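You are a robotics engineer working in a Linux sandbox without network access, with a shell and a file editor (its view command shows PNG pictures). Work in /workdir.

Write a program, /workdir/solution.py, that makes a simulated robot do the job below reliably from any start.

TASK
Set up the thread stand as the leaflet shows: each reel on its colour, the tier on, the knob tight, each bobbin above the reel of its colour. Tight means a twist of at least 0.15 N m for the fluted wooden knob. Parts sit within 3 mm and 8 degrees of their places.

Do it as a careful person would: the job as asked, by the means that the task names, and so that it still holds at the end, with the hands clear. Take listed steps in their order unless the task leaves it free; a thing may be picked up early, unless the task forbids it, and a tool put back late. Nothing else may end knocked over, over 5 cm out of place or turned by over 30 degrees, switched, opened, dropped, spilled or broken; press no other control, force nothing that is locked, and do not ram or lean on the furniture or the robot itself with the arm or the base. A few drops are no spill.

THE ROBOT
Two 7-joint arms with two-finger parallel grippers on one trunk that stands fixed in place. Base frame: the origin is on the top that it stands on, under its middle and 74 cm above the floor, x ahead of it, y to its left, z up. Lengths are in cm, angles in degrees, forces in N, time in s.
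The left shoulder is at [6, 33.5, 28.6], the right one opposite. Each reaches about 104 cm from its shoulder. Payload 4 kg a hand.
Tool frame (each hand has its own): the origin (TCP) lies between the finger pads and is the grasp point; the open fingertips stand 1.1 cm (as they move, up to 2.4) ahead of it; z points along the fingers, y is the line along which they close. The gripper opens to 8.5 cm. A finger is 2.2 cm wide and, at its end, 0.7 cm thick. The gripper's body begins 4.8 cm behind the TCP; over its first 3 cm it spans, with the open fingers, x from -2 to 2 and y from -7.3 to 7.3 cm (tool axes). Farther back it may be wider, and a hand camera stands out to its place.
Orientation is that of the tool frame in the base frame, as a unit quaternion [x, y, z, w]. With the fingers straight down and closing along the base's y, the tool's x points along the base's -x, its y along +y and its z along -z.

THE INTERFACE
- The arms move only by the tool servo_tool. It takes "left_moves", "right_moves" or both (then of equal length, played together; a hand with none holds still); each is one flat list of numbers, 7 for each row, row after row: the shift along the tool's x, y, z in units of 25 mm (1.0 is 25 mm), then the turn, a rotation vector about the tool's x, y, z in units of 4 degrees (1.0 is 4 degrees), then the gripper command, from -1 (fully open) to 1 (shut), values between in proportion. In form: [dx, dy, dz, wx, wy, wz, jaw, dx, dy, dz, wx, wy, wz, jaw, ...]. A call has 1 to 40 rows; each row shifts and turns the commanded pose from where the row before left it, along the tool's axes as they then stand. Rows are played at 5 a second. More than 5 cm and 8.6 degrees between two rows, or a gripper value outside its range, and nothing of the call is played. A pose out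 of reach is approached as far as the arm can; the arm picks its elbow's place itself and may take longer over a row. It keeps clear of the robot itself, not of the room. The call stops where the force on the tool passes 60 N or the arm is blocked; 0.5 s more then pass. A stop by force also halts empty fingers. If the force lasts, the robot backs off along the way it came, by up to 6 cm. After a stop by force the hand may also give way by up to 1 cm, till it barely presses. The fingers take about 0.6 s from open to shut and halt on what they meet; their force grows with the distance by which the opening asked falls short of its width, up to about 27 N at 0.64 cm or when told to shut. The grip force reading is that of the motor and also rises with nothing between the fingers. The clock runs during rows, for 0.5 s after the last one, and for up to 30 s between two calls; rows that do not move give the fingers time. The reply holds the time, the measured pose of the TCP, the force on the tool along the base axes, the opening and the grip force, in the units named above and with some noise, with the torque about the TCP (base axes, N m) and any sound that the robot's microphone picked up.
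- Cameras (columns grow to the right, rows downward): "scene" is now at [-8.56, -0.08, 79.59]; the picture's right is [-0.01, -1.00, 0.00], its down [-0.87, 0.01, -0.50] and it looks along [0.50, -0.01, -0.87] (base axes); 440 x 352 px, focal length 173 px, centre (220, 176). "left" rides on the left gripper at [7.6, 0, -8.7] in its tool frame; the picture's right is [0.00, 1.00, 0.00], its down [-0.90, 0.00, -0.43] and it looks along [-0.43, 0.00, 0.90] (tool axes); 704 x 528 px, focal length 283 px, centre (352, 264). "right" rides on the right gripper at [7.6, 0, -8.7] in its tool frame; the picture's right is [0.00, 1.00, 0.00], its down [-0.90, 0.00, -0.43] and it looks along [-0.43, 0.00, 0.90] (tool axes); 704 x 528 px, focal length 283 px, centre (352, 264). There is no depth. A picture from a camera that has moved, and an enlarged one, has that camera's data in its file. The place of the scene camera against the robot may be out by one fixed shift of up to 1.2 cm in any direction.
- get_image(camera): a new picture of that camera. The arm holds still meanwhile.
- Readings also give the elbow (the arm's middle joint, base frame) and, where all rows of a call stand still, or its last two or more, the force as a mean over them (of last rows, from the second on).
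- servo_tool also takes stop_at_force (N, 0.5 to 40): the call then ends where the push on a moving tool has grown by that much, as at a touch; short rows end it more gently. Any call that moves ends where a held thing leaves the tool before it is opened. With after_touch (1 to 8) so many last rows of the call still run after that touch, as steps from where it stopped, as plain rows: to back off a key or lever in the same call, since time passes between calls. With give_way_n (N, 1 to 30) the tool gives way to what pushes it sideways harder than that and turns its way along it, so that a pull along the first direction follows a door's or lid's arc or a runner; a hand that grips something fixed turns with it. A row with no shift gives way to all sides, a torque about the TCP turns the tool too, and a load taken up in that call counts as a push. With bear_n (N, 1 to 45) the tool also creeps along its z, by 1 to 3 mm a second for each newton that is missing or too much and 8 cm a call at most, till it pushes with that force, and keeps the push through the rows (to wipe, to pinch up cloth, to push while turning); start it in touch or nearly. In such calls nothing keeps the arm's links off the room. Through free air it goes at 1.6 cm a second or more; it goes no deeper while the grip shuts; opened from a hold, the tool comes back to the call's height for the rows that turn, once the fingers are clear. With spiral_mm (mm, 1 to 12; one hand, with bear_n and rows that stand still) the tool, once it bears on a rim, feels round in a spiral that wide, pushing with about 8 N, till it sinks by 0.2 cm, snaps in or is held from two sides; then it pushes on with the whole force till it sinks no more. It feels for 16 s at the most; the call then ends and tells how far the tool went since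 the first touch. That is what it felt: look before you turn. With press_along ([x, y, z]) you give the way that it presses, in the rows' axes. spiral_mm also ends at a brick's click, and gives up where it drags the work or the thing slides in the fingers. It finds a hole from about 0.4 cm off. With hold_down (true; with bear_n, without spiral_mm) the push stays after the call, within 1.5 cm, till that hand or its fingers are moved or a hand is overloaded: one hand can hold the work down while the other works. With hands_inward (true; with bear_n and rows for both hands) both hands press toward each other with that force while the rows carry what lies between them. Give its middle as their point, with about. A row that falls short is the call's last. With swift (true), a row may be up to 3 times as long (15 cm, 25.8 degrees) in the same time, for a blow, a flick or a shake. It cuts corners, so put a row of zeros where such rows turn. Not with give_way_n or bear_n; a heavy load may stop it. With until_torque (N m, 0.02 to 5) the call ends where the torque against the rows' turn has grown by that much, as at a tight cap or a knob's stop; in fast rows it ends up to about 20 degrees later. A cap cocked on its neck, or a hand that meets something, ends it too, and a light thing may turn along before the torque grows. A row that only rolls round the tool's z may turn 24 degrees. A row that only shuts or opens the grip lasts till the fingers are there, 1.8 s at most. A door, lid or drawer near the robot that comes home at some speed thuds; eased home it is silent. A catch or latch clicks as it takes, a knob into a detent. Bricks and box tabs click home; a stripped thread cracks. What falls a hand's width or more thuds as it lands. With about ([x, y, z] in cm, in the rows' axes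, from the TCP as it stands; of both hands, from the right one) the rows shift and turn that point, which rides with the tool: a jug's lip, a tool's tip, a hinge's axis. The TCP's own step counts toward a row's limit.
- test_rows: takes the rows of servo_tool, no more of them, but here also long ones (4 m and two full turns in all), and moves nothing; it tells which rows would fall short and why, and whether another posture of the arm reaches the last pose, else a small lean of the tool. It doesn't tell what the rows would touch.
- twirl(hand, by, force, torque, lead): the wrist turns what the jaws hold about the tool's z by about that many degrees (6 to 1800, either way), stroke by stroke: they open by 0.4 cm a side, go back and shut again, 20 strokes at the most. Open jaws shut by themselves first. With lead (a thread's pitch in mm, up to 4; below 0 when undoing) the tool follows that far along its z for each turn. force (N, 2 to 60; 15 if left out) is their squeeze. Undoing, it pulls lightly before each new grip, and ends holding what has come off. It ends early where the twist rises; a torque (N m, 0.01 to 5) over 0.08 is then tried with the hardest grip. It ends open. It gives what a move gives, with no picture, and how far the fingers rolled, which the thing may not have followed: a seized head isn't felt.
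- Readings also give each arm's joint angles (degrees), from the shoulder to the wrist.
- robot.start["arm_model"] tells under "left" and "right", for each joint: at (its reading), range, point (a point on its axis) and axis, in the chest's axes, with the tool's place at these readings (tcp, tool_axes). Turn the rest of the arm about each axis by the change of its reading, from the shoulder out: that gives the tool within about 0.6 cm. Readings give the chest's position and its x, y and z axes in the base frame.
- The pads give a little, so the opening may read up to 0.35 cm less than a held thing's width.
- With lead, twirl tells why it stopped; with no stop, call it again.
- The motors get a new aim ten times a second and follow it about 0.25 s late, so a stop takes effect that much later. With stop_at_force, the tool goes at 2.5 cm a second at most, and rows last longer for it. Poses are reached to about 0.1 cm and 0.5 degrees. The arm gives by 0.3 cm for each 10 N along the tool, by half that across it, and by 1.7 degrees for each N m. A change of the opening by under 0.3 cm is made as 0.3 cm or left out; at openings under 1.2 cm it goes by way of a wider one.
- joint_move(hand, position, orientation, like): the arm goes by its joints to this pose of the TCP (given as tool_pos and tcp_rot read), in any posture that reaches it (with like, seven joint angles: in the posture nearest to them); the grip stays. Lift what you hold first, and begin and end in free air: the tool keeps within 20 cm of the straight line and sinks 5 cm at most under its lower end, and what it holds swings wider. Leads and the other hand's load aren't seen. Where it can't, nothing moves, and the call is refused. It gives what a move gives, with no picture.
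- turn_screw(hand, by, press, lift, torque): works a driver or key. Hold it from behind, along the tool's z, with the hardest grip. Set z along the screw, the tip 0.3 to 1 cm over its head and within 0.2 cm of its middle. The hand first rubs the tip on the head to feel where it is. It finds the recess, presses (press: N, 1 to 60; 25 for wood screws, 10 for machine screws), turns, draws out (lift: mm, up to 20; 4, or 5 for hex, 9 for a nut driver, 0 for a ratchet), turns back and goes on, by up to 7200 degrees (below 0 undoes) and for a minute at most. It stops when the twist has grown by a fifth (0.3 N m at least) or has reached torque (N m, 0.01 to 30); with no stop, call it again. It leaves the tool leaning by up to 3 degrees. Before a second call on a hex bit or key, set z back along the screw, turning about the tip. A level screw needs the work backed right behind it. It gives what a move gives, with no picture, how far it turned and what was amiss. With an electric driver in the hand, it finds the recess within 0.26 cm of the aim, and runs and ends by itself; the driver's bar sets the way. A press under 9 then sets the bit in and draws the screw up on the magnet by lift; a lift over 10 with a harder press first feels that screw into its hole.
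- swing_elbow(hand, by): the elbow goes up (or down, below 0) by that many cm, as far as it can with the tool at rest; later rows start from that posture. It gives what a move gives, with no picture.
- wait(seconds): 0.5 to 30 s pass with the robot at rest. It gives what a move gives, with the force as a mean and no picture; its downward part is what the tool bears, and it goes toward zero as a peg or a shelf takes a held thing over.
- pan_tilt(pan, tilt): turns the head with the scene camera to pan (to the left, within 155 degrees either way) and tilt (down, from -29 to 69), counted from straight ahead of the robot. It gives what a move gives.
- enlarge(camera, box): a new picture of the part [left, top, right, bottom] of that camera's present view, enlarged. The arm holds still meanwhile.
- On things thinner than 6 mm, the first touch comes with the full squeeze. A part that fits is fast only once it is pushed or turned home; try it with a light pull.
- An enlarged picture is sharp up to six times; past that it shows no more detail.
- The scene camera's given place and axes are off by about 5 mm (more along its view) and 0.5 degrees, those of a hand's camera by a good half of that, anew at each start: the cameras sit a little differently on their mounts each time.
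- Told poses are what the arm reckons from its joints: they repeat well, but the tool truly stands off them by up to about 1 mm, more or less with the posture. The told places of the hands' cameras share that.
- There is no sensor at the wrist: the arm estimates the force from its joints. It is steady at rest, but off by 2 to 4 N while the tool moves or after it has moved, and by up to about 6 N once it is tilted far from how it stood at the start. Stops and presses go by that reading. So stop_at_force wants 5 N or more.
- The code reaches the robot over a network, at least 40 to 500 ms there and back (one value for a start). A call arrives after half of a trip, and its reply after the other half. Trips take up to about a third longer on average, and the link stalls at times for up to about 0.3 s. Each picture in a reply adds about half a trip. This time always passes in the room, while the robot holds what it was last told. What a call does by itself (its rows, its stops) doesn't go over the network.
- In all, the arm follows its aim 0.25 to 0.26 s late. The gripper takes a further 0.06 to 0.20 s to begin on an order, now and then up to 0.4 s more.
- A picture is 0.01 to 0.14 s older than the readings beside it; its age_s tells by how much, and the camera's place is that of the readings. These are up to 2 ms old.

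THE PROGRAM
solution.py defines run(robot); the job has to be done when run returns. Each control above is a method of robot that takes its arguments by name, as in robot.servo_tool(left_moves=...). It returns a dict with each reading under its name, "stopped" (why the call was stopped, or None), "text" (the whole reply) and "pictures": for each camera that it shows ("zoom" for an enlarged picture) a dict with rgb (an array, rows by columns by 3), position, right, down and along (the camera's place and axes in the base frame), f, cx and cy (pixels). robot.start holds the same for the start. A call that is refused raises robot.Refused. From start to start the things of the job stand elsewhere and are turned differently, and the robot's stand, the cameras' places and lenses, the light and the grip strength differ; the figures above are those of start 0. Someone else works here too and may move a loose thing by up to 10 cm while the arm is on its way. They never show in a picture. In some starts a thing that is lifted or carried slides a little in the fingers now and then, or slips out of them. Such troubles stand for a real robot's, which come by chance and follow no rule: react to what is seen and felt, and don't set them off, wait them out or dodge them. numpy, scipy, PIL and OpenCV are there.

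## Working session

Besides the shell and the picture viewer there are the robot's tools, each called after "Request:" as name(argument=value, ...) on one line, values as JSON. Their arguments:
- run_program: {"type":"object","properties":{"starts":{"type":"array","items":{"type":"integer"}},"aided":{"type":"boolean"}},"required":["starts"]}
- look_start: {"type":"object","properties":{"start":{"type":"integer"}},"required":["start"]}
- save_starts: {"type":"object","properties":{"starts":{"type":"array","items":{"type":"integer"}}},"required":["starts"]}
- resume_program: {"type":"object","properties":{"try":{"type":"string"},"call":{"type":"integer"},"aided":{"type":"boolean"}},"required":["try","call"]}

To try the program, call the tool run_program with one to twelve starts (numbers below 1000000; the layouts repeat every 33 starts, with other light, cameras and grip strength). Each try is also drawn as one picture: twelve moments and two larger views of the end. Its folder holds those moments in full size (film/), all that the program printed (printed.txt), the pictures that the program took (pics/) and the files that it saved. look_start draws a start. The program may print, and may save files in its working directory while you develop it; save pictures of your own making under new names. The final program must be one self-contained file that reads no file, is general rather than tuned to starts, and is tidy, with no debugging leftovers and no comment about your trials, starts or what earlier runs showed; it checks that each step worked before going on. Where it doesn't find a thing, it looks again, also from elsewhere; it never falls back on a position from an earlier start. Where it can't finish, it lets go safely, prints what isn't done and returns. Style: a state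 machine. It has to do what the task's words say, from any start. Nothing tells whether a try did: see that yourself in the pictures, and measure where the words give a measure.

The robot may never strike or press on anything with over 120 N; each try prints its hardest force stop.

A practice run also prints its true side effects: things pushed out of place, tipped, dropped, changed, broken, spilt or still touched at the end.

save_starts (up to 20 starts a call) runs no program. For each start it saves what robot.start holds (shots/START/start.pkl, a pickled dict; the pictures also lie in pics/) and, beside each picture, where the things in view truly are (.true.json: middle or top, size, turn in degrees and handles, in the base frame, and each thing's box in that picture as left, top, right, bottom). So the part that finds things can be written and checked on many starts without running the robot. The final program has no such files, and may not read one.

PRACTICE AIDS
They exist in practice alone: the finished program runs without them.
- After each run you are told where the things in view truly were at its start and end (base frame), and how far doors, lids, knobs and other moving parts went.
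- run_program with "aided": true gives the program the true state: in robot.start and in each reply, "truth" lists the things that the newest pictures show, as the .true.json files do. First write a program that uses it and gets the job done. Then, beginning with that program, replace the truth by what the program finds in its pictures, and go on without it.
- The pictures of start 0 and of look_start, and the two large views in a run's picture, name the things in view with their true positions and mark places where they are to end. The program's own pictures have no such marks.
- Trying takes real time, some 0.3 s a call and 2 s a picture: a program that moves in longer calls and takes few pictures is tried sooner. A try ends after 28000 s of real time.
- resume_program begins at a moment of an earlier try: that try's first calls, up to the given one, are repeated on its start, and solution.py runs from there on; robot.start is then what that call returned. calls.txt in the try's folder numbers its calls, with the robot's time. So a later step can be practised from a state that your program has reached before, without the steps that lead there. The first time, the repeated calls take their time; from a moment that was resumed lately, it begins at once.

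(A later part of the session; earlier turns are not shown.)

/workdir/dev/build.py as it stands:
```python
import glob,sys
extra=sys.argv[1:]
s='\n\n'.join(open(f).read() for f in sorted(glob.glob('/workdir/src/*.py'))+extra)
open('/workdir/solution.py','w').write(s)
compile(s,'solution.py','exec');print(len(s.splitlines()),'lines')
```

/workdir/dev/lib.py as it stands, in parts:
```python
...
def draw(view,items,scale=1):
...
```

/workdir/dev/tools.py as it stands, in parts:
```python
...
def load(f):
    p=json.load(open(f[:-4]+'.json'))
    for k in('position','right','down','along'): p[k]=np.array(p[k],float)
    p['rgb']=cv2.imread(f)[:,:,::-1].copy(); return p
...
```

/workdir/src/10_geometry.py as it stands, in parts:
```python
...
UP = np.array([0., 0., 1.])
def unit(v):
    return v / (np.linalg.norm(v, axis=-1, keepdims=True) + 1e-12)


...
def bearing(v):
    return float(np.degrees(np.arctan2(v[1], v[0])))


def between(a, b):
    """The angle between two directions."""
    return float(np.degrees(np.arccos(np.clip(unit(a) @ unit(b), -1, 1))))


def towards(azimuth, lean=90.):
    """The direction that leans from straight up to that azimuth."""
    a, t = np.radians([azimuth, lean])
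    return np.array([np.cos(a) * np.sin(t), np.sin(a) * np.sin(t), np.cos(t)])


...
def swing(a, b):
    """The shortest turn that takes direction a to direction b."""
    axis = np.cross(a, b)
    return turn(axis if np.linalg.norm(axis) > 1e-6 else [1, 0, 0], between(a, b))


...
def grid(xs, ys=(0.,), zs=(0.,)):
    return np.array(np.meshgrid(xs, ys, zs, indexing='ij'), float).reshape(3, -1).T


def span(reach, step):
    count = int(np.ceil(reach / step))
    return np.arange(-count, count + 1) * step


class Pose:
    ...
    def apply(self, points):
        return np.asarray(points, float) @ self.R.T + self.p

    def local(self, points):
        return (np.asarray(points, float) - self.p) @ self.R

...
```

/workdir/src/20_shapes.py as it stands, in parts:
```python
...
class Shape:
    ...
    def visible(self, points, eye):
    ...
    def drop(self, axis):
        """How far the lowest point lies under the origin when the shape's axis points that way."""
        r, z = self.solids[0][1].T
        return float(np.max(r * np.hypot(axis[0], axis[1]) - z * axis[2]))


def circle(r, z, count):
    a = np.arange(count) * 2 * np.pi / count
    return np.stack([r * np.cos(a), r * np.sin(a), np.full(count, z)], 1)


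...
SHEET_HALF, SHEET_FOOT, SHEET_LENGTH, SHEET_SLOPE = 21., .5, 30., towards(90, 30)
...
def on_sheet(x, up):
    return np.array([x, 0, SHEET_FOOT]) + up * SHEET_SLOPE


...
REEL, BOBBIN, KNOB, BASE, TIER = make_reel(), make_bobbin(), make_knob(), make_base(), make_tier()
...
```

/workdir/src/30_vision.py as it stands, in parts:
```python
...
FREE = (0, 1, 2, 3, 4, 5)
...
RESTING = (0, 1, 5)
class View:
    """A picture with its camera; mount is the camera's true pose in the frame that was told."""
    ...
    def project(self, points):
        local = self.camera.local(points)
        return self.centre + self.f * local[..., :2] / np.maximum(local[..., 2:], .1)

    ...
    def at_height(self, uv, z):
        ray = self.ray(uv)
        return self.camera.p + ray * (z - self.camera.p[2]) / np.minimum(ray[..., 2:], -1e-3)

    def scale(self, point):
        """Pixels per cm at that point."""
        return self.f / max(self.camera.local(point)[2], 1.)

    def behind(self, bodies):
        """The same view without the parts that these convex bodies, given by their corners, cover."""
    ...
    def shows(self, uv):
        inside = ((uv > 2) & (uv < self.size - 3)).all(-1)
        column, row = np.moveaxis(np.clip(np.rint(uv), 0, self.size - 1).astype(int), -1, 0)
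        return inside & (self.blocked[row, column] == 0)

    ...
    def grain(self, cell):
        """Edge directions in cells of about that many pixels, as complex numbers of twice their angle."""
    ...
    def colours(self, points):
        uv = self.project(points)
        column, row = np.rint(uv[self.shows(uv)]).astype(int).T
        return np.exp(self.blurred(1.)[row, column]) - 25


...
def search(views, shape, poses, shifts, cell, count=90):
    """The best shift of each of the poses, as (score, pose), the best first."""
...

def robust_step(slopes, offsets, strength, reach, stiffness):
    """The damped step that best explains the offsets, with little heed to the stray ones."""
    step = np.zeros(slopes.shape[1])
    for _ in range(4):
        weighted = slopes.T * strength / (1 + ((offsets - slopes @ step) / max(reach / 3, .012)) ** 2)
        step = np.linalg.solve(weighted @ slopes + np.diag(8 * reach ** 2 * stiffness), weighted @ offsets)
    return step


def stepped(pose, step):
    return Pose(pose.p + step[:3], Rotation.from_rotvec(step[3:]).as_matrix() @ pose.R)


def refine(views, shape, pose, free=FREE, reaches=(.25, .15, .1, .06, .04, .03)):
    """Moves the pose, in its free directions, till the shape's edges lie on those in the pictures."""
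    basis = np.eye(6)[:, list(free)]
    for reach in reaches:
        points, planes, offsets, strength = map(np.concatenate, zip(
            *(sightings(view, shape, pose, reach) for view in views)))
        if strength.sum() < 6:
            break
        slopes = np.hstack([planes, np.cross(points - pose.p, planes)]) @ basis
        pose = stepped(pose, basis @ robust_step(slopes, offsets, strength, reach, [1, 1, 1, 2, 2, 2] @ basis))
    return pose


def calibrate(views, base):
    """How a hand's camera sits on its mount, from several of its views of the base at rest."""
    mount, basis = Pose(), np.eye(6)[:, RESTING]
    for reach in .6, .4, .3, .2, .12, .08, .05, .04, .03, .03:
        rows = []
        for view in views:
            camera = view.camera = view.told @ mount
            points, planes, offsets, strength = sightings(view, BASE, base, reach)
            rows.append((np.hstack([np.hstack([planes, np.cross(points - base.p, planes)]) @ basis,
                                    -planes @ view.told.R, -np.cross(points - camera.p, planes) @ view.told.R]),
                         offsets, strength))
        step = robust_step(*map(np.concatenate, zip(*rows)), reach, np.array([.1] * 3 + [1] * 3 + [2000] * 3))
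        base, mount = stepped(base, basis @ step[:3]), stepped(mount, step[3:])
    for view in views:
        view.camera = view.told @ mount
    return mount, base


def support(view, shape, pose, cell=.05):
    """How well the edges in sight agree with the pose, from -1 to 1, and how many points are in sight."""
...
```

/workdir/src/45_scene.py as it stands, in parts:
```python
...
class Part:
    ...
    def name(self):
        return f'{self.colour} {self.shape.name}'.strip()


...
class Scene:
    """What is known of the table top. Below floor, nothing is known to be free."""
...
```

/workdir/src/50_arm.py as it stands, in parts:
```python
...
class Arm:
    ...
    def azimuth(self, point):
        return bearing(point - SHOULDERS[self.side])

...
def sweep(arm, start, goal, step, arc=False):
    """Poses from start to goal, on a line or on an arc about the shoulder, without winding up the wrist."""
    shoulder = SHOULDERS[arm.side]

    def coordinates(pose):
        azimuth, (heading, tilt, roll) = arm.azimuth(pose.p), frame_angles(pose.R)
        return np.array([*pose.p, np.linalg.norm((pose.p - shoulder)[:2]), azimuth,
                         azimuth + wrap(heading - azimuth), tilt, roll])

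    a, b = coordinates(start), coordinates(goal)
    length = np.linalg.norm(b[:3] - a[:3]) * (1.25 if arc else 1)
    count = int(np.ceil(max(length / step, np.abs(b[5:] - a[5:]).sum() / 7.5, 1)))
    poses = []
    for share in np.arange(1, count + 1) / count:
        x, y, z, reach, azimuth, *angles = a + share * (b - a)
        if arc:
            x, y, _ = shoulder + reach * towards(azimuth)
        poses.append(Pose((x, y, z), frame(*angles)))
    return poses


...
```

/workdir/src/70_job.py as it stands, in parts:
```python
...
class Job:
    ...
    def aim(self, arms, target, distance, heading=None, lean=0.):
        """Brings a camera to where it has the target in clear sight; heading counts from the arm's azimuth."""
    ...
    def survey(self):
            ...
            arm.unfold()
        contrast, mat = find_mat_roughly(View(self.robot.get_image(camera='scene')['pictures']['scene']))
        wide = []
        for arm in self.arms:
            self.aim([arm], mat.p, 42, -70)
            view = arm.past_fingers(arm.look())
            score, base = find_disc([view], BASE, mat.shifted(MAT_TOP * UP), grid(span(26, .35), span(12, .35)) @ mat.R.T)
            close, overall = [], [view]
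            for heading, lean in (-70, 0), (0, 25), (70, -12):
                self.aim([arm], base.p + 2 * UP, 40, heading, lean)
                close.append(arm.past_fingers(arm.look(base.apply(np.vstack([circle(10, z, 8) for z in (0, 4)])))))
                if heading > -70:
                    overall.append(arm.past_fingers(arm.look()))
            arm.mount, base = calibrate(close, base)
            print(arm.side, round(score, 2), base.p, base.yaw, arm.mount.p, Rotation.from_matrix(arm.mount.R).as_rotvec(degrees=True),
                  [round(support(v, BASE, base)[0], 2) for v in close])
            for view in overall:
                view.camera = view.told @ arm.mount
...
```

Request:
run_program(starts=[0,18])

```text
start 0: the program ran to its end; ended at 80 s after 43 calls; force stops 0; side effects: none; picture: runs/012_start0/film.png
truly, at the start (base frame, cm): thread stand base middle [51.8, 10.5, 6.8], turned 45.0 degrees; bobbin tier middle [66.7, 26.9, 2.4], turned -133.0 degrees; red cotton reel middle [42.9, -1.9, 3.3], turned 45.0 degrees; red wound bobbin middle [76.2, 35.8, 0.6], turned 47.0 degrees; orange cotton reel middle [67.7, 3.2, 3.3], turned -23.0 degrees; orange wound bobbin middle [59.0, 19.1, 1.7], turned 87.0 degrees; yellow cotton reel middle [45.4, 22.3, 1.3], turned -130.0 degrees; yellow wound bobbin middle [61.0, -3.2, 1.7], turned 153.0 degrees; green cotton reel middle [40.8, -19.0, 3.3], turned 149.0 degrees; green wound bobbin middle [74.4, 16.2, 1.7], turned 147.0 degrees; blue cotton reel middle [30.5, -11.6, 3.3], turned 36.0 degrees; blue wound bobbin middle [81.8, 28.0, 0.6], turned -18.0 degrees; purple cotton reel middle [20.6, -5.9, 2.2], turned -24.0 degrees; purple wound bobbin middle [68.1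, 13.5, 1.7], turned -106.0 degrees; pink cotton reel middle [34.7, 5.0, 3.3], turned 101.0 degrees; pink wound bobbin middle [59.0, -0.2, 1.7], turned -136.0 degrees
truly, at the end (base frame, cm): thread stand base middle [51.8, 10.5, 6.8], turned 45.0 degrees; bobbin tier middle [66.7, 26.9, 2.4], turned -133.0 degrees; red cotton reel middle [42.9, -1.9, 3.3], turned 45.0 degrees; red wound bobbin middle [76.2, 35.8, 0.6], turned 47.0 degrees; orange cotton reel middle [67.7, 3.2, 3.3], turned -23.0 degrees; orange wound bobbin middle [59.0, 19.1, 1.7], turned 87.0 degrees; yellow cotton reel middle [45.4, 22.3, 1.3], turned -130.0 degrees; yellow wound bobbin middle [61.0, -3.2, 1.7], turned 153.0 degrees; green cotton reel middle [40.8, -19.0, 3.3], turned 149.0 degrees; blue cotton reel middle [30.5, -11.6, 3.3], turned 36.0 degrees; blue wound bobbin middle [81.8, 28.0, 0.6], turned -18.0 degrees; purple cotton reel middle [20.6, -5.9, 2.2], turned -24.0 degrees; purple wound bobbin middle [68.1, 13.5, 1.7], turned -106.0 degrees; pink cotton reel middle [34.7, 5.0, 3.3], turned 101.0 degrees; pink wound bobbin middle [59.0, -0.2, 1.7], turned -136.0 degrees; black cotton reel middle [54.4, -5.0, 3.3], turned -139.0 degrees
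left 0.84 [51.78 10.54  1.1 ] 44.81601106976584 [0.07 0.15 0.75] [0.16 0.01 0.25] [0.94, 0.93, 0.92]
right 0.87 [51.81 10.5   1.1 ] 44.69410204199948 [ 0.04 -0.08 -0.28] [ 0.   -0.16  0.32] [0.95, 0.93, 0.93]
0.8725465264544271 0.7376800977918755 0.7336922678874684

start 18: the program crashed; ended at 34 s after 16 calls; force stops 0; side effects: none; picture: runs/012_start18/film.png
truly, at the start (base frame, cm): thread stand base middle [63.9, -18.1, 6.8], turned -180.0 degrees; bobbin tier middle [83.9, -13.9, 2.4], turned -91.0 degrees; red cotton reel middle [52.1, -25.9, 3.3], turned -38.0 degrees; red wound bobbin middle [96.9, -19.5, 0.6], turned -19.0 degrees; orange cotton reel middle [43.8, -27.7, 3.3], turned -30.0 degrees; orange wound bobbin middle [75.5, -25.8, 1.7], turned 52.0 degrees; yellow cotton reel middle [37.8, -15.0, 3.3], turned -166.0 degrees; yellow wound bobbin middle [83.7, -38.4, 0.6], turned -162.0 degrees; green cotton reel middle [31.6, -33.3, 2.2], turned 160.0 degrees; green wound bobbin middle [58.7, -33.9, 1.7], turned -39.0 degrees; blue cotton reel middle [38.0, -21.9, 3.3], turned -2.0 degrees; blue wound bobbin middle [104.4, -27.1, 0.6], turned 73.0 degrees; purple cotton reel middle [36.3, -6.5, 1.3], turned 180.0 degrees; purple wound bobbin middle [68.1, -32.9, 1.7], turned -95.0 degrees; pink cotton reel middle [32.6, -38.5, 1.3], turned -10.0 degrees; pink wound bobbin middle [53.1, -36.7, 0.6], turned 38.0 degrees
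truly, at the end (base frame, cm): thread stand base middle [63.9, -18.1, 6.8], turned -180.0 degrees; bobbin tier middle [83.9, -13.9, 2.4], turned -91.0 degrees; red cotton reel middle [52.1, -25.9, 3.3], turned -38.0 degrees; orange cotton reel middle [43.8, -27.7, 3.3], turned -30.0 degrees; orange wound bobbin middle [75.5, -25.8, 1.7], turned 52.0 degrees; yellow cotton reel middle [37.8, -15.0, 3.3], turned -166.0 degrees; yellow wound bobbin middle [83.7, -38.4, 0.6], turned -162.0 degrees; green cotton reel middle [31.6, -33.3, 2.2], turned 160.0 degrees; green wound bobbin middle [58.7, -33.9, 1.7], turned -39.0 degrees; blue cotton reel middle [38.0, -21.9, 3.3], turned -2.0 degrees; purple cotton reel middle [36.3, -6.5, 1.3], turned 180.0 degrees; purple wound bobbin middle [68.1, -32.9, 1.7], turned -95.0 degrees; pink cotton reel middle [32.6, -38.5, 1.3], turned -10.0 degrees; pink wound bobbin middle [53.1, -36.7, 0.6], turned 38.0 degrees; black cotton reel middle [30.6, -26.4, 1.3], turned 92.0 degrees; black wound bobbin middle [53.9, -31.5, 1.7], turned -165.0 degrees
left 0.84 [ 63.85 -18.11   1.1 ] -2.270042719002113 [-0.28 -0.03  0.24] [-0.44 -0.03  2.98] [0.93, 0.93, 0.93]
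Traceback (most recent call last):
  File "solution.py", line 1013, in run
    Job(robot).survey()
    ~~~~~~~~~~~~~~~~~^^
  File "solution.py", line 977, in survey
    self.aim([arm], mat.p, 42, -70)
    ~~~~~~~~^^^^^^^^^^^^^^^^^^^^^^^
  File "solution.py", line 966, in aim
    self.travel(arm, tool)
    ~~~~~~~~~~~^^^^^^^^^^^
  File "solution.py", line 944, in travel
    self.park(self.other(arm))
    ~~~~~~~~~^^^^^^^^^^^^^^^^^
  File "solution.py", line 939, in park
    if route is None or arm.play(route):
                        ~~~~~~~~^^^^^^^
  File "solution.py", line 750, in play
    self.reply = self.robot.servo_tool(**{f'{self.side}_moves': [float(x) for x in rows]}, **options)
                 ~~~~~~~~~~~~~~~~~~~~~^^^^^^^^^^^^^^^^^^^^^^^^^^^^^^^^^^^^^^^^^^^^^^^^^^^^^^^^^^^^^^^
Refused: row 3 steps farther than a row can; nothing moved
```

```bash
cd /workdir; python - <<'E'
s=open('src/30_vision.py').read()
s=s.replace('''def robust_step(slopes, offsets, strength, reach, stiffness):
    """The damped step that best explains the offsets, with little heed to the stray ones."""''','''def robust_step(slopes, offsets, strength, reach, stiffness, expected=0.):
    """The step that best explains the offsets, with little heed to stray ones, drawn to the expected step."""''')
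s=s.replace("step = np.linalg.solve(weighted @ slopes + np.diag(8 * reach ** 2 * stiffness), weighted @ offsets)","step = np.linalg.solve(weighted @ slopes + np.diag(stiffness), weighted @ offsets + stiffness * expected)")
s=s.replace("        pose = stepped(pose, basis @ robust_step(slopes, offsets, strength, reach, [1, 1, 1, 2, 2, 2] @ basis))","        stiffness = 8 * reach ** 2 * np.array([1, 1, 1, 2, 2, 2]) @ basis\n        pose = stepped(pose, basis @ robust_step(slopes, offsets, strength, reach, stiffness))")
s=s.replace("        step = robust_step(*map(np.concatenate, zip(*rows)), reach, np.array([.1] * 3 + [1] * 3 + [2000] * 3))","""        expected = -np.concatenate([np.zeros(3), mount.p, Rotation.from_matrix(mount.R).as_rotvec()])
        step = robust_step(*map(np.concatenate, zip(*rows)), reach, np.repeat([.1, .5, 1500], 3), expected)""")
open('src/30_vision.py','w').write(s)
s=open('src/50_arm.py').read()
s=s.replace("    length = np.linalg.norm(b[:3] - a[:3]) * (1.25 if arc else 1)\n","""    _, _, rise, out, swept = (b - a)[:5]
    length = np.linalg.norm([rise, out, np.radians(swept) * max(a[3], b[3])] if arc else goal.p - start.p)
""")
open('src/50_arm.py','w').write(s)
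s=open('src/70_job.py').read()
s=s.replace('''            for heading, lean in (-70, 0), (0, 25), (70, -12):
                self.aim([arm], base.p + 2 * UP, 40, heading, lean)''','''            for heading, lean, aside in (-70, 0, 9), (0, 25, 0), (70, -12, -9):
                self.aim([arm], base.p + 2 * UP + aside * towards(arm.azimuth(base.p) + heading + 90), 40, heading, lean)''')
open('src/70_job.py','w').write(s)
E
python dev/build.py
```

```text
1016 lines
```

Request:
run_program(starts=[18,1,10,16,22,26,27,30])

```text
start 18: the program ran to its end; ended at 82 s after 42 calls; force stops 0; side effects: none; picture: runs/013_start18/film.png
truly, at the start (base frame, cm): thread stand base middle [63.9, -18.1, 6.8], turned -180.0 degrees; bobbin tier middle [83.9, -13.9, 2.4], turned -91.0 degrees; red cotton reel middle [52.1, -25.9, 3.3], turned -38.0 degrees; red wound bobbin middle [96.9, -19.5, 0.6], turned -19.0 degrees; orange cotton reel middle [43.8, -27.7, 3.3], turned -30.0 degrees; orange wound bobbin middle [75.5, -25.8, 1.7], turned 52.0 degrees; yellow cotton reel middle [37.8, -15.0, 3.3], turned -166.0 degrees; yellow wound bobbin middle [83.7, -38.4, 0.6], turned -162.0 degrees; green cotton reel middle [31.6, -33.3, 2.2], turned 160.0 degrees; green wound bobbin middle [58.7, -33.9, 1.7], turned -39.0 degrees; blue cotton reel middle [38.0, -21.9, 3.3], turned -2.0 degrees; blue wound bobbin middle [104.4, -27.1, 0.6], turned 73.0 degrees; purple cotton reel middle [36.3, -6.5, 1.3], turned 180.0 degrees; purple wound bobbin middle [68.1, -32.9, 1.7], turned -95.0 degrees; pink cotton reel middle [32.6, -38.5, 1.3], turned -10.0 degrees; pink wound bobbin middle [53.1, -36.7, 0.6], turned 38.0 degrees
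truly, at the end (base frame, cm): thread stand base middle [63.9, -18.1, 6.8], turned -180.0 degrees; bobbin tier middle [83.9, -13.9, 2.4], turned -91.0 degrees; red cotton reel middle [52.1, -25.9, 3.3], turned -38.0 degrees; red wound bobbin middle [96.9, -19.5, 0.6], turned -19.0 degrees; orange cotton reel middle [43.8, -27.7, 3.3], turned -30.0 degrees; orange wound bobbin middle [75.5, -25.8, 1.7], turned 52.0 degrees; yellow cotton reel middle [37.8, -15.0, 3.3], turned -166.0 degrees; yellow wound bobbin middle [83.7, -38.4, 0.6], turned -162.0 degrees; green cotton reel middle [31.6, -33.3, 2.2], turned 160.0 degrees; green wound bobbin middle [58.7, -33.9, 1.7], turned -39.0 degrees; blue cotton reel middle [38.0, -21.9, 3.3], turned -2.0 degrees; blue wound bobbin middle [104.4, -27.1, 0.6], turned 73.0 degrees; purple cotton reel middle [36.3, -6.5, 1.3], turned 180.0 degrees; purple wound bobbin middle [68.1, -32.9, 1.7], turned -95.0 degrees; pink cotton reel middle [32.6, -38.5, 1.3], turned -10.0 degrees; pink wound bobbin middle [53.1, -36.7, 0.6], turned 38.0 degrees
left 0.85 [ 63.72 -18.23   1.1 ] 0.5263215903258412 [0.28 0.09 0.27] [-0.25  0.22  0.19] [0.92, 0.94, 0.95]
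right 0.88 [ 63.87 -18.31   1.1 ] 0.40480660983386935 [-0.09 -0.09 -0.08] [ 0.15 -0.19  0.11] [0.91, 0.94, 0.92]
0.8698909106822036 0.7163751808259914 0.6656748987228931

start 1: the program ran to its end; ended at 86 s after 43 calls; force stops 0; side effects: none; picture: runs/013_start1/film.png
truly, at the start (base frame, cm): thread stand base middle [49.2, 4.0, 6.8], turned 90.0 degrees; bobbin tier middle [44.8, 26.9, 2.4], turned -53.0 degrees; red cotton reel middle [49.2, -9.5, 3.3], turned -75.0 degrees; red wound bobbin middle [68.8, 32.5, 0.6], turned 92.0 degrees; orange cotton reel middle [68.0, 15.3, 1.3], turned -89.0 degrees; orange wound bobbin middle [46.9, 14.8, 1.7], turned -4.0 degrees; yellow cotton reel middle [49.9, -31.0, 1.3], turned 12.0 degrees; yellow wound bobbin middle [63.1, 6.1, 1.7], turned 28.0 degrees; green cotton reel middle [61.6, -26.7, 3.3], turned -162.0 degrees; green wound bobbin middle [63.0, -5.0, 1.7], turned -27.0 degrees; blue cotton reel middle [52.2, -19.9, 3.3], turned 41.0 degrees; blue wound bobbin middle [56.4, 42.5, 0.6], turned -2.0 degrees; purple cotton reel middle [35.0, -26.1, 1.3], turned 93.0 degrees; purple wound bobbin middle [60.4, 23.5, 1.7], turned -32.0 degrees; pink cotton reel middle [62.7, 1.4, 3.3], turned 77.0 degrees; pink wound bobbin middle [37.9, 9.9, 1.1], turned 48.0 degrees
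truly, at the end (base frame, cm): thread stand base middle [49.2, 4.0, 6.8], turned 90.0 degrees; bobbin tier middle [44.8, 26.9, 2.4], turned -53.0 degrees; red cotton reel middle [49.2, -9.5, 3.3], turned -75.0 degrees; red wound bobbin middle [68.8, 32.5, 0.6], turned 92.0 degrees; orange cotton reel middle [68.0, 15.3, 1.3], turned -89.0 degrees; orange wound bobbin middle [46.9, 14.8, 1.7], turned -4.0 degrees; yellow cotton reel middle [49.9, -31.0, 1.3], turned 12.0 degrees; yellow wound bobbin middle [63.1, 6.1, 1.7], turned 28.0 degrees; green cotton reel middle [61.6, -26.7, 3.3], turned -162.0 degrees; green wound bobbin middle [63.0, -5.0, 1.7], turned -27.0 degrees; blue cotton reel middle [52.2, -19.9, 3.3], turned 41.0 degrees; blue wound bobbin middle [56.4, 42.5, 0.6], turned -2.0 degrees; purple cotton reel middle [35.0, -26.1, 1.3], turned 93.0 degrees; purple wound bobbin middle [60.4, 23.5, 1.7], turned -32.0 degrees; pink cotton reel middle [62.7, 1.4, 3.3], turned 77.0 degrees; pink wound bobbin middle [37.9, 9.9, 1.1], turned 48.0 degrees
left 0.82 [49.31  3.94  1.1 ] 90.04547382119509 [-0.11 -0.07  0.34] [-0.06 -0.07 -0.1 ] [0.89, 0.81, 0.92]
right 0.87 [49.16  3.99  1.1 ] 90.08189778516302 [-0.23 -0.12  0.01] [ 0.11 -0.13 -0.1 ] [0.93, 0.93, 0.94]
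0.854582898869234 0.6852111937246024 0.5644756073943951

start 10: the program ran to its end; ended at 91 s after 43 calls; force stops 0; side effects: none; picture: runs/013_start10/film.png
truly, at the start (base frame, cm): thread stand base middle [49.2, -6.0, 6.8], turned 90.0 degrees; bobbin tier middle [43.4, 18.7, 2.4], turned -70.0 degrees; red cotton reel middle [56.0, -20.0, 3.3], turned 53.0 degrees; red wound bobbin middle [59.6, 29.9, 0.6], turned -58.0 degrees; orange cotton reel middle [64.7, -26.3, 3.3], turned 127.0 degrees; orange wound bobbin middle [60.2, -12.2, 1.7], turned -24.0 degrees; yellow cotton reel middle [40.7, -28.7, 3.3], turned -62.0 degrees; yellow wound bobbin middle [57.0, 12.5, 1.7], turned -126.0 degrees; green cotton reel middle [67.9, -34.2, 1.3], turned 90.0 degrees; green wound bobbin middle [64.6, 14.4, 1.7], turned 122.0 degrees; blue cotton reel middle [55.7, -31.6, 3.3], turned 7.0 degrees; blue wound bobbin middle [62.5, 19.9, 1.7], turned -122.0 degrees; purple cotton reel middle [36.3, -37.4, 1.3], turned -77.0 degrees; purple wound bobbin middle [47.7, 7.6, 1.7], turned -45.0 degrees; pink cotton reel middle [61.1, -17.5, 3.3], turned -87.0 degrees; pink wound bobbin middle [67.7, -11.0, 1.0], turned 87.0 degrees
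truly, at the end (base frame, cm): thread stand base middle [49.2, -6.0, 6.8], turned 90.0 degrees; bobbin tier middle [43.4, 18.7, 2.4], turned -70.0 degrees; red cotton reel middle [56.0, -20.0, 3.3], turned 53.0 degrees; red wound bobbin middle [59.6, 29.9, 0.6], turned -58.0 degrees; orange cotton reel middle [64.7, -26.3, 3.3], turned 127.0 degrees; orange wound bobbin middle [60.2, -12.2, 1.7], turned -24.0 degrees; yellow cotton reel middle [40.7, -28.7, 3.3], turned -62.0 degrees; yellow wound bobbin middle [57.0, 12.5, 1.7], turned -126.0 degrees; green cotton reel middle [67.9, -34.2, 1.3], turned 90.0 degrees; green wound bobbin middle [64.6, 14.4, 1.7], turned 122.0 degrees; blue cotton reel middle [55.7, -31.6, 3.3], turned 7.0 degrees; blue wound bobbin middle [62.5, 19.9, 1.7], turned -122.0 degrees; purple cotton reel middle [36.3, -37.4, 1.3], turned -77.0 degrees; purple wound bobbin middle [47.7, 7.6, 1.7], turned -45.0 degrees; pink cotton reel middle [61.1, -17.5, 3.3], turned -87.0 degrees; pink wound bobbin middle [67.7, -11.0, 1.0], turned 87.0 degrees
left 0.82 [49.06 -5.98  1.1 ] 90.04262198427321 [0.04 0.11 0.48] [-0.19 -0.   -0.02] [0.93, 0.9, 0.92]
right 0.88 [49.21 -6.04  1.1 ] 89.83835354895716 [ 0.07 -0.19  0.49] [ 0.07  0.25 -0.2 ] [0.93, 0.94, 0.91]
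0.8164082178354158 0.7125050814909399 0.5968328417748777

start 16: the program ran to its end; ended at 81 s after 43 calls; force stops 0; side effects: none; picture: runs/013_start16/film.png
truly, at the start (base frame, cm): thread stand base middle [49.2, 9.0, 6.8], turned 90.0 degrees; bobbin tier middle [43.2, 30.7, 2.4], turned -99.0 degrees; red cotton reel middle [51.7, -6.0, 3.3], turned 90.0 degrees; red wound bobbin middle [50.0, 41.0, 1.1], turned 33.0 degrees; orange cotton reel middle [56.8, -6.7, 3.3], turned 10.0 degrees; orange wound bobbin middle [67.4, 18.8, 1.0], turned -97.0 degrees; yellow cotton reel middle [64.5, -11.6, 3.3], turned -153.0 degrees; yellow wound bobbin middle [37.0, 11.4, 1.0], turned 88.0 degrees; green cotton reel middle [68.7, -15.3, 1.3], turned -87.0 degrees; green wound bobbin middle [62.3, 16.6, 1.7], turned -7.0 degrees; blue cotton reel middle [54.3, -16.5, 3.3], turned -67.0 degrees; blue wound bobbin middle [59.1, 43.1, 0.6], turned 82.0 degrees; purple cotton reel middle [36.1, -19.1, 1.3], turned -91.0 degrees; purple wound bobbin middle [63.8, -0.2, 1.7], turned -99.0 degrees; pink cotton reel middle [62.1, 6.3, 3.3], turned 116.0 degrees; pink wound bobbin middle [58.3, 20.6, 1.7], turned 60.0 degrees
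truly, at the end (base frame, cm): thread stand base middle [49.2, 9.0, 6.8], turned 90.0 degrees; bobbin tier middle [43.2, 30.7, 2.4], turned -99.0 degrees; red cotton reel middle [51.7, -6.0, 3.3], turned 90.0 degrees; red wound bobbin middle [50.0, 41.0, 1.1], turned 33.0 degrees; orange cotton reel middle [56.8, -6.7, 3.3], turned 10.0 degrees; orange wound bobbin middle [67.4, 18.8, 1.0], turned -97.0 degrees; yellow cotton reel middle [64.5, -11.6, 3.3], turned -153.0 degrees; yellow wound bobbin middle [37.0, 11.4, 1.0], turned 88.0 degrees; green cotton reel middle [68.7, -15.3, 1.3], turned -87.0 degrees; green wound bobbin middle [62.3, 16.6, 1.7], turned -7.0 degrees; blue cotton reel middle [54.3, -16.5, 3.3], turned -67.0 degrees; blue wound bobbin middle [59.1, 43.1, 0.6], turned 82.0 degrees; purple cotton reel middle [36.1, -19.1, 1.3], turned -91.0 degrees; purple wound bobbin middle [63.8, -0.2, 1.7], turned -99.0 degrees; pink cotton reel middle [62.1, 6.3, 3.3], turned 116.0 degrees; pink wound bobbin middle [58.3, 20.6, 1.7], turned 60.0 degrees
left 0.9 [49.29  9.    1.1 ] 89.91134079143505 [-0.24  0.03 -0.15] [-0.08 -0.14 -0.14] [0.94, 0.94, 0.93]
right 0.85 [49.25  8.95  1.1 ] 90.02619488498962 [0.24 0.09 0.85] [-0.19  0.12  0.21] [0.93, 0.93, 0.93]
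0.8625971721791965 0.7209060058995828 0.7295577575851826

start 22: the program ran to its end; ended at 84 s after 43 calls; force stops 0; side effects: none; picture: runs/013_start22/film.png
truly, at the start (base frame, cm): thread stand base middle [47.4, -1.8, 6.8], turned -139.0 degrees; bobbin tier middle [54.3, 19.0, 2.4], turned 94.0 degrees; red cotton reel middle [35.9, -9.0, 3.3], turned 45.0 degrees; red wound bobbin middle [70.3, 25.2, 0.6], turned -95.0 degrees; orange cotton reel middle [33.4, -16.3, 3.3], turned -173.0 degrees; orange wound bobbin middle [70.3, 7.5, 1.7], turned -26.0 degrees; yellow cotton reel middle [34.4, 12.9, 1.3], turned 46.0 degrees; yellow wound bobbin middle [58.3, 6.0, 1.7], turned 45.0 degrees; green cotton reel middle [35.0, -29.5, 3.3], turned 34.0 degrees; green wound bobbin middle [65.8, 6.2, 1.7], turned 45.0 degrees; blue cotton reel middle [26.4, -20.6, 3.3], turned -155.0 degrees; blue wound bobbin middle [78.3, 11.5, 1.0], turned 46.0 degrees; purple cotton reel middle [11.6, -12.7, 1.3], turned -47.0 degrees; purple wound bobbin middle [66.4, 12.0, 1.7], turned -46.0 degrees; pink cotton reel middle [39.6, -21.9, 3.3], turned 69.0 degrees; pink wound bobbin middle [70.8, 0.9, 0.6], turned -166.0 degrees
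truly, at the end (base frame, cm): thread stand base middle [47.4, -1.8, 6.8], turned -139.0 degrees; bobbin tier middle [54.3, 19.0, 2.4], turned 94.0 degrees; red cotton reel middle [35.9, -9.0, 3.3], turned 45.0 degrees; red wound bobbin middle [70.3, 25.2, 0.6], turned -95.0 degrees; orange cotton reel middle [33.4, -16.3, 3.3], turned -173.0 degrees; orange wound bobbin middle [70.3, 7.5, 1.7], turned -26.0 degrees; yellow cotton reel middle [34.4, 12.9, 1.3], turned 46.0 degrees; yellow wound bobbin middle [58.3, 6.0, 1.7], turned 45.0 degrees; green cotton reel middle [35.0, -29.5, 3.3], turned 34.0 degrees; green wound bobbin middle [65.8, 6.2, 1.7], turned 45.0 degrees; blue cotton reel middle [26.4, -20.6, 3.3], turned -155.0 degrees; purple cotton reel middle [11.6, -12.7, 1.3], turned -47.0 degrees; purple wound bobbin middle [66.4, 12.0, 1.7], turned -46.0 degrees; pink cotton reel middle [39.6, -21.9, 3.3], turned 69.0 degrees; pink wound bobbin middle [70.8, 0.9, 0.6], turned -166.0 degrees; black cotton reel middle [19.8, -2.0, 1.3], turned -134.0 degrees
left 0.9 [47.43 -1.89  1.1 ] 40.81721399772479 [0.06 0.07 0.27] [-0.09 -0.06  0.12] [0.94, 0.92, 0.93]
right 0.89 [47.45 -1.78  1.1 ] 40.89200392279064 [-0.1   0.1   0.03] [-0.07 -0.15  0.14] [0.93, 0.93, 0.86]
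0.8865702991296976 0.6652065255781067 0.6401637951977398

start 26: the program ran to its end; ended at 91 s after 43 calls; force stops 0; side effects: none; picture: runs/013_start26/film.png
truly, at the start (base frame, cm): thread stand base middle [49.2, -6.0, 6.8], turned 90.0 degrees; bobbin tier middle [46.4, 14.5, 2.4], turned 90.0 degrees; red cotton reel middle [45.3, -21.4, 3.3], turned -115.0 degrees; red wound bobbin middle [43.0, 24.3, 1.7], turned -25.0 degrees; orange cotton reel middle [68.1, -22.9, 1.3], turned 85.0 degrees; orange wound bobbin middle [59.7, 16.3, 1.7], turned 10.0 degrees; yellow cotton reel middle [52.7, -27.5, 3.3], turned 153.0 degrees; yellow wound bobbin middle [66.5, 6.4, 1.1], turned -91.0 degrees; green cotton reel middle [63.8, -39.6, 1.3], turned 2.0 degrees; green wound bobbin middle [62.1, -9.5, 1.7], turned 48.0 degrees; blue cotton reel middle [51.7, -33.0, 3.3], turned 90.0 degrees; blue wound bobbin middle [53.7, 25.8, 1.1], turned -2.0 degrees; purple cotton reel middle [39.9, -41.2, 1.3], turned 8.0 degrees; purple wound bobbin middle [60.5, -0.4, 1.7], turned -96.0 degrees; pink cotton reel middle [62.0, -17.8, 3.3], turned -73.0 degrees; pink wound bobbin middle [63.1, -26.9, 1.7], turned 27.0 degrees
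truly, at the end (base frame, cm): thread stand base middle [49.2, -6.0, 6.8], turned 90.0 degrees; bobbin tier middle [46.4, 14.5, 2.4], turned 90.0 degrees; red cotton reel middle [45.3, -21.4, 3.3], turned -115.0 degrees; red wound bobbin middle [43.0, 24.3, 1.7], turned -25.0 degrees; orange cotton reel middle [68.1, -22.9, 1.3], turned 85.0 degrees; orange wound bobbin middle [59.7, 16.3, 1.7], turned 10.0 degrees; yellow cotton reel middle [52.7, -27.5, 3.3], turned 153.0 degrees; yellow wound bobbin middle [66.5, 6.4, 1.1], turned -91.0 degrees; green cotton reel middle [63.8, -39.6, 1.3], turned 2.0 degrees; green wound bobbin middle [62.1, -9.5, 1.7], turned 48.0 degrees; blue cotton reel middle [51.7, -33.0, 3.3], turned 90.0 degrees; blue wound bobbin middle [53.7, 25.8, 1.1], turned -2.0 degrees; purple cotton reel middle [39.9, -41.2, 1.3], turned 8.0 degrees; purple wound bobbin middle [60.5, -0.4, 1.7], turned -96.0 degrees; pink cotton reel middle [62.0, -17.8, 3.3], turned -73.0 degrees; pink wound bobbin middle [63.1, -26.9, 1.7], turned 27.0 degrees
left 0.89 [49.13 -6.04  1.1 ] 89.99905308084244 [ 0.3   0.06 -0.28] [ 0.09  0.26 -0.04] [0.94, 0.93, 0.94]
right 0.86 [49.27 -6.04  1.1 ] 90.19429514748751 [-0.11 -0.08  0.38] [-0.03 -0.09  0.05] [0.92, 0.93, 0.92]
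0.9356783750443712 0.7173623426130512 0.6995763959246971

start 27: the program ran to its end; ended at 85 s after 42 calls; force stops 0; side effects: none; picture: runs/013_start27/film.png
truly, at the start (base frame, cm): thread stand base middle [64.0, -19.2, 6.8], turned 0.0 degrees; bobbin tier middle [85.7, -15.6, 2.4], turned -42.0 degrees; red cotton reel middle [49.4, -22.9, 3.3], turned 34.0 degrees; red wound bobbin middle [101.1, -30.0, 0.6], turned -94.0 degrees; orange cotton reel middle [44.6, -31.7, 3.3], turned -28.0 degrees; orange wound bobbin middle [75.0, -36.6, 1.1], turned 52.0 degrees; yellow cotton reel middle [43.3, -9.5, 3.3], turned 132.0 degrees; yellow wound bobbin middle [72.9, -32.2, 1.7], turned 33.0 degrees; green cotton reel middle [34.3, -30.9, 3.3], turned -62.0 degrees; green wound bobbin middle [88.8, -35.4, 1.7], turned 118.0 degrees; blue cotton reel middle [38.6, -23.0, 3.3], turned -49.0 degrees; blue wound bobbin middle [93.8, -34.4, 1.7], turned -73.0 degrees; purple cotton reel middle [31.6, -10.8, 2.2], turned 30.0 degrees; purple wound bobbin middle [68.8, -31.0, 1.7], turned 82.0 degrees; pink cotton reel middle [51.7, -10.3, 3.3], turned -174.0 degrees; pink wound bobbin middle [67.1, -37.4, 1.0], turned -179.0 degrees
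truly, at the end (base frame, cm): thread stand base middle [64.0, -19.2, 6.8], turned 0.0 degrees; bobbin tier middle [85.7, -15.6, 2.4], turned -42.0 degrees; red cotton reel middle [49.4, -22.9, 3.3], turned 34.0 degrees; orange cotton reel middle [44.6, -31.7, 3.3], turned -28.0 degrees; orange wound bobbin middle [75.0, -36.6, 1.1], turned 52.0 degrees; yellow cotton reel middle [43.3, -9.5, 3.3], turned 132.0 degrees; yellow wound bobbin middle [72.9, -32.2, 1.7], turned 33.0 degrees; green cotton reel middle [34.3, -30.9, 3.3], turned -62.0 degrees; green wound bobbin middle [88.8, -35.4, 1.7], turned 118.0 degrees; blue cotton reel middle [38.6, -23.0, 3.3], turned -49.0 degrees; blue wound bobbin middle [93.8, -34.4, 1.7], turned -73.0 degrees; purple cotton reel middle [31.6, -10.8, 2.2], turned 30.0 degrees; purple wound bobbin middle [68.8, -31.0, 1.7], turned 82.0 degrees; pink cotton reel middle [51.7, -10.3, 3.3], turned -174.0 degrees; pink wound bobbin middle [67.1, -37.4, 1.0], turned -179.0 degrees; black cotton reel middle [38.7, -15.8, 3.3], turned -107.0 degrees
left 0.86 [ 63.8  -19.57   1.1 ] -0.03978560032300993 [0.16 0.12 0.22] [-0.21  0.06  0.06] [0.92, 0.92, 0.93]
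right 0.84 [ 64.09 -19.18   1.1 ] -0.07862066307427129 [-0.06 -0.26  0.34] [ 0.15  0.01 -0.09] [0.9, 0.93, 0.91]
0.7525172907236936 0.5491879809234995 0.4971010272172115

start 30: the program ran to its end; ended at 92 s after 43 calls; force stops 0; side effects: none; picture: runs/013_start30/film.png
truly, at the start (base frame, cm): thread stand base middle [49.2, 14.0, 6.8], turned 90.0 degrees; bobbin tier middle [45.4, 31.7, 2.4], turned 114.0 degrees; red cotton reel middle [46.7, -0.2, 3.3], turned 70.0 degrees; red wound bobbin middle [52.3, 43.4, 1.7], turned 34.0 degrees; orange cotton reel middle [62.7, 8.5, 3.3], turned 55.0 degrees; orange wound bobbin middle [60.3, 13.9, 1.7], turned 150.0 degrees; yellow cotton reel middle [40.0, 0.7, 3.3], turned 67.0 degrees; yellow wound bobbin middle [67.6, 18.1, 0.6], turned -162.0 degrees; green cotton reel middle [57.4, -20.8, 1.3], turned -4.0 degrees; green wound bobbin middle [60.2, 38.0, 1.7], turned 32.0 degrees; blue cotton reel middle [48.2, -15.4, 3.3], turned 66.0 degrees; blue wound bobbin middle [66.6, 42.2, 1.1], turned 117.0 degrees; purple cotton reel middle [42.0, -16.3, 3.3], turned -133.0 degrees; purple wound bobbin middle [66.5, 23.3, 1.1], turned -68.0 degrees; pink cotton reel middle [64.1, -7.8, 3.3], turned 0.0 degrees; pink wound bobbin middle [62.4, 26.8, 1.7], turned 14.0 degrees
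truly, at the end (base frame, cm): thread stand base middle [49.2, 14.0, 6.8], turned 90.0 degrees; bobbin tier middle [45.4, 31.7, 2.4], turned 114.0 degrees; red cotton reel middle [46.7, -0.2, 3.3], turned 70.0 degrees; red wound bobbin middle [52.3, 43.4, 1.7], turned 34.0 degrees; orange cotton reel middle [62.7, 8.5, 3.3], turned 55.0 degrees; orange wound bobbin middle [60.3, 13.9, 1.7], turned 150.0 degrees; yellow cotton reel middle [40.0, 0.7, 3.3], turned 67.0 degrees; yellow wound bobbin middle [67.6, 18.1, 0.6], turned -162.0 degrees; green cotton reel middle [57.4, -20.8, 1.3], turned -4.0 degrees; green wound bobbin middle [60.2, 38.0, 1.7], turned 32.0 degrees; blue cotton reel middle [48.2, -15.4, 3.3], turned 66.0 degrees; blue wound bobbin middle [66.6, 42.2, 1.1], turned 117.0 degrees; purple cotton reel middle [42.0, -16.3, 3.3], turned -133.0 degrees; purple wound bobbin middle [66.5, 23.3, 1.1], turned -68.0 degrees; pink cotton reel middle [64.1, -7.8, 3.3], turned 0.0 degrees; pink wound bobbin middle [62.4, 26.8, 1.7], turned 14.0 degrees
left 0.87 [49.22 13.89  1.1 ] 90.16287444540107 [-0.14 -0.2  -0.15] [ 0.2  -0.06 -0.07] [0.93, 0.92, 0.91]
right 0.84 [49.27 13.94  1.1 ] 90.15665298835158 [-0.04 -0.14  0.55] [-0.01  0.07  0.17] [0.92, 0.9, 0.92]
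0.8655876398254613 0.6660972770954091 0.7571390772445272
```

```bash
cd /workdir; ls -la runs/013_start1 | head -20; ls runs/013_start1/film | head -3; ls runs/013_start1/pics | tr '\n' ' ' | cut -c1-400; head -c 600 runs/013_start1/calls.txt
cat >> src/55_finding.py <<'E'


@dataclass
class Sighting:
    shape: Shape
    pose: Pose
    score: float
    weight: float
    samples: np.ndarray


def resting_axes(shape):
    """The directions in which a part's axis may point while it rests or leans on something."""
    leans = {REEL: ((90, 180, 12), (70, 360, 20)), BOBBIN: ((90, 180, 15), (45, 360, 24)),
             KNOB: ((90, 360, 15), (180, 360, 360))}[shape]
    return [UP] + [towards(azimuth, lean) for lean, period, step in leans for azimuth in range(0, period, step)]


def seeds(view, scene, centre, reach):
    """Pixels near centre where edges of several directions meet, as they do on a small part."""
    cell = .1 * view.scale(centre)
    directions, shrink = view.grain(cell)
    sigma = 8 * cell * shrink[0]
    strong = abs(directions)
    real, imag, total = (cv2.GaussianBlur(np.ascontiguousarray(x * strong), (0, 0), sigma)
                         for x in (directions.real, directions.imag, strong))
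    corner = total - np.hypot(real, imag)
    calm = cv2.blur(strong, (int(9 * sigma),) * 2)
    peaks = (corner >= cv2.dilate(corner, np.ones((int(2 * sigma) | 1,) * 2))) & (corner > .035) & (calm < .45)
    rows, columns = np.nonzero(peaks)
    order = np.argsort(-corner[rows, columns])
    uv = (np.column_stack([columns, rows])[order] + .5) / shrink - .5
    return uv[np.linalg.norm((view.at_height(uv, 2.) - centre)[:, :2], axis=1) < reach]


def rest(scene, view, shape, pose):
    """The pose laid onto what bears the part, where the picture leaves that open."""
    axis = pose.axis
    if shape is not KNOB and axis[2] < 0:
        axis = -axis
    lean = between(axis, UP)
    stable = min((0, 90, 180), key=lambda angle: abs(angle - lean))
    foot = pose.p
    if abs(lean - stable) < 6:
        axis = towards(bearing(axis), stable)
    else:
        foot = pose.p + shape.bottom * axis + shape.radius * unit(np.cross(axis, np.cross(axis, UP)))
    height = scene.level(foot) + shape.drop(axis)
    if abs(height - pose.p[2]) > .25 + .02 * np.linalg.norm(view.camera.p - pose.p):
        return Pose(pose.p, swing(UP, axis))
    pose = Pose(view.at_height(view.project(pose.p), height), swing(UP, axis))
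    return refine([view], shape, pose, RESTING, (.08, .04))


def sight(scene, view, shape, pose, reaches=(.2, .12, .08, .05, .04)):
    pose = rest(scene, view, shape, refine([view], shape, pose, FREE, reaches))
    score, count = support(view, shape, pose)
    skin = shape.skin[shape.visible(shape.skin, pose.local(view.camera.p))]
    return Sighting(shape, pose, score, (score - .3) * count * shape.spacing, view.colours(pose.apply(skin)))


def identify(scene, view, uv, shapes):
    """The part that shows best near that pixel, or None."""
    level = scene.level(view.at_height(uv, 2.))
    found = []
    for shape in shapes:
        poses = [Pose(view.at_height(uv, level + shape.drop(axis)), swing(UP, axis)) for axis in resting_axes(shape)]
        reach = shape.top + .6
        matches = search([view], shape, poses, grid(span(reach, .12), span(reach, .12)), .11, 60)
        found += [sight(scene, view, shape, pose) for score, pose in matches[:3]
                  if score > max(.3, matches[0][0] - .12)]
    return max((entry for entry in found if entry.score > .5), key=lambda entry: entry.weight, default=None)


def hull(shape, pose, margin=0.):
    return pose.apply(np.vstack([circle(shape.radius + margin, z, 12) for z in (shape.bottom - margin, shape.top + margin)]))


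def spot_parts(scene, view, centre, reach, shapes=(REEL, BOBBIN, KNOB)):
    """All small parts that the view shows within reach of centre."""
    sheet = scene.leaflet.apply([on_sheet(x, up) for x in (-SHEET_HALF, SHEET_HALF) for up in (0, 26)])
    covered = view.behind([sheet])
    found = []
    for uv in seeds(view, scene, centre, reach):
        if covered.shows(uv):
            entry = identify(scene, view, uv, shapes)
            if entry is not None:
                found.append(entry)
                covered = covered.behind([hull(entry.shape, entry.pose)])
    return found


def distinct(found):
    """Of sightings that take up the same place, the best."""
    kept = []
    for entry in sorted(found, key=lambda entry: -entry.weight):
        if all(np.linalg.norm(entry.pose.p - other.pose.p) > .8 * (entry.shape.radius + other.shape.radius)
               for other in kept):
            kept.append(entry)
    return kept
E
cat >> dev/lib.py <<'E'
def load_survey(d):
    D=pickle.load(open(d+'/survey.pkl','rb'));V=[]
    for t in D['tiles']:
        v=View.__new__(View);v.__dict__.update(t);v.camera=Pose(*t['camera']);v.rgb=v.rgb.astype(np.float32);v.tone=np.log(v.rgb+25);V.append(v)
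    sc=Scene();P={k:Pose(*p) for k,p in D['poses'].items()}
    sc.mat,sc.leaflet,sc.base,sc.tier.pose=P['mat'],P['leaflet'],P['base'],P['tier'];sc.floor=0
    return sc,V
def truth(s):
    T={}
    for c in('scene','left','right'):
        for t in json.load(open(f'shots/{s%33}/pics/000_{c}.true.json'))['things']: T[t['name']]=t
    return T
E
cat > /tmp/k.py <<'E'
exec(open('/workdir/dev/lib.py').read())
d=sys.argv[1];sc,V=load_survey(d);ims=[]
for v in V[:8]:
    t=time.time();c=v.at_height(v.size/2,1.)
    S=seeds(v,sc,c,30);F=spot_parts(sc,v,c,30)
    im=draw(v,[(f.shape,f.pose,'%s %.2f %d'%(f.shape.name[0],f.score,f.pose.lean)) for f in F])
    for u in S: cv2.drawMarker(im,tuple(int(x) for x in u),(0,0,255),0,8)
    ims.append(im);print(len(S),len(F),round(time.time()-t,1),end='; ')
sheet(ims,3,'v/a.png',.9)
E
time python /tmp/k.py runs/013_start16
```

```text
total 17508
drwxr-xr-x  4 agent agent     4096 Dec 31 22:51 .
drwxr-xr-x 33 agent agent     4096 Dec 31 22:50 ..
-rw-r--r--  1 agent agent      842 Jan  1  1970 calls.txt
drwxr-xr-x  2 agent agent     4096 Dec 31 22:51 film
-rw-r--r--  1 agent agent  1488842 Jan  1  1970 film.png
drwxr-xr-x  2 agent agent     4096 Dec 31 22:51 pics
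-rw-r--r--  1 agent agent      271 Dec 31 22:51 printed.txt
-rw-r--r--  1 agent agent    45658 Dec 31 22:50 solution.py
-rw-r--r--  1 agent agent 16360454 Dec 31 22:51 survey.pkl
00_0s.png
01_9s.png
02_18s.png
000_left.json 000_left.png 000_right.json 000_right.png 000_scene.json 000_scene.png 007_scene.json 007_scene.png 010_left.json 010_left.png 012_zoom.json 012_zoom.png 015_zoom.json 015_zoom.png 016_left.json 016_left.png 019_zoom.json 019_zoom.png 020_left.json 020_left.png 024_right.json 024_right.png 026_zoom.json 026_zoom.png 028_zoom.json 028_zoom.png 029_right.json 029_right.png 032_zoom.jso
1 0.8 s servo_tool
2 8.7 s joint_move
3 9.9 s servo_tool
4 17.9 s joint_move
5 18.1 s get_image
6 23.4 s servo_tool
7 23.6 s get_image
8 25.0 s servo_tool
9 25.2 s enlarge
10 29.2 s servo_tool
11 29.3 s enlarge
12 29.6 s get_image
13 34.4 s servo_tool
14 34.5 s enlarge
15 34.7 s get_image
16 39.1 s servo_tool
17 44.0 s servo_tool
18 44.2 s get_image
19 45.9 s servo_tool
20 46.1 s enlarge
21 48.8 s servo_tool
22 49.0 s enlarge
23 49.2 s get_image
24 51.8 s servo_tool
25 51.9 s enlarge
26 52.1 s get_image
27 58.8 s servo_tool
28 59.0 s enlarge
29 60.8 s servo_tool
30 61.0 s enlarge
31 64.1 s ser18 3 0.8; 13 4 1.2; 28 10 1.8; 25 12 2.3; 27 9 2.1; 18 8 1.6; 13 6 1.5; 8 3 0.6; 
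real	0m12.439s
user	0m24.243s
sys	0m0.132s
```

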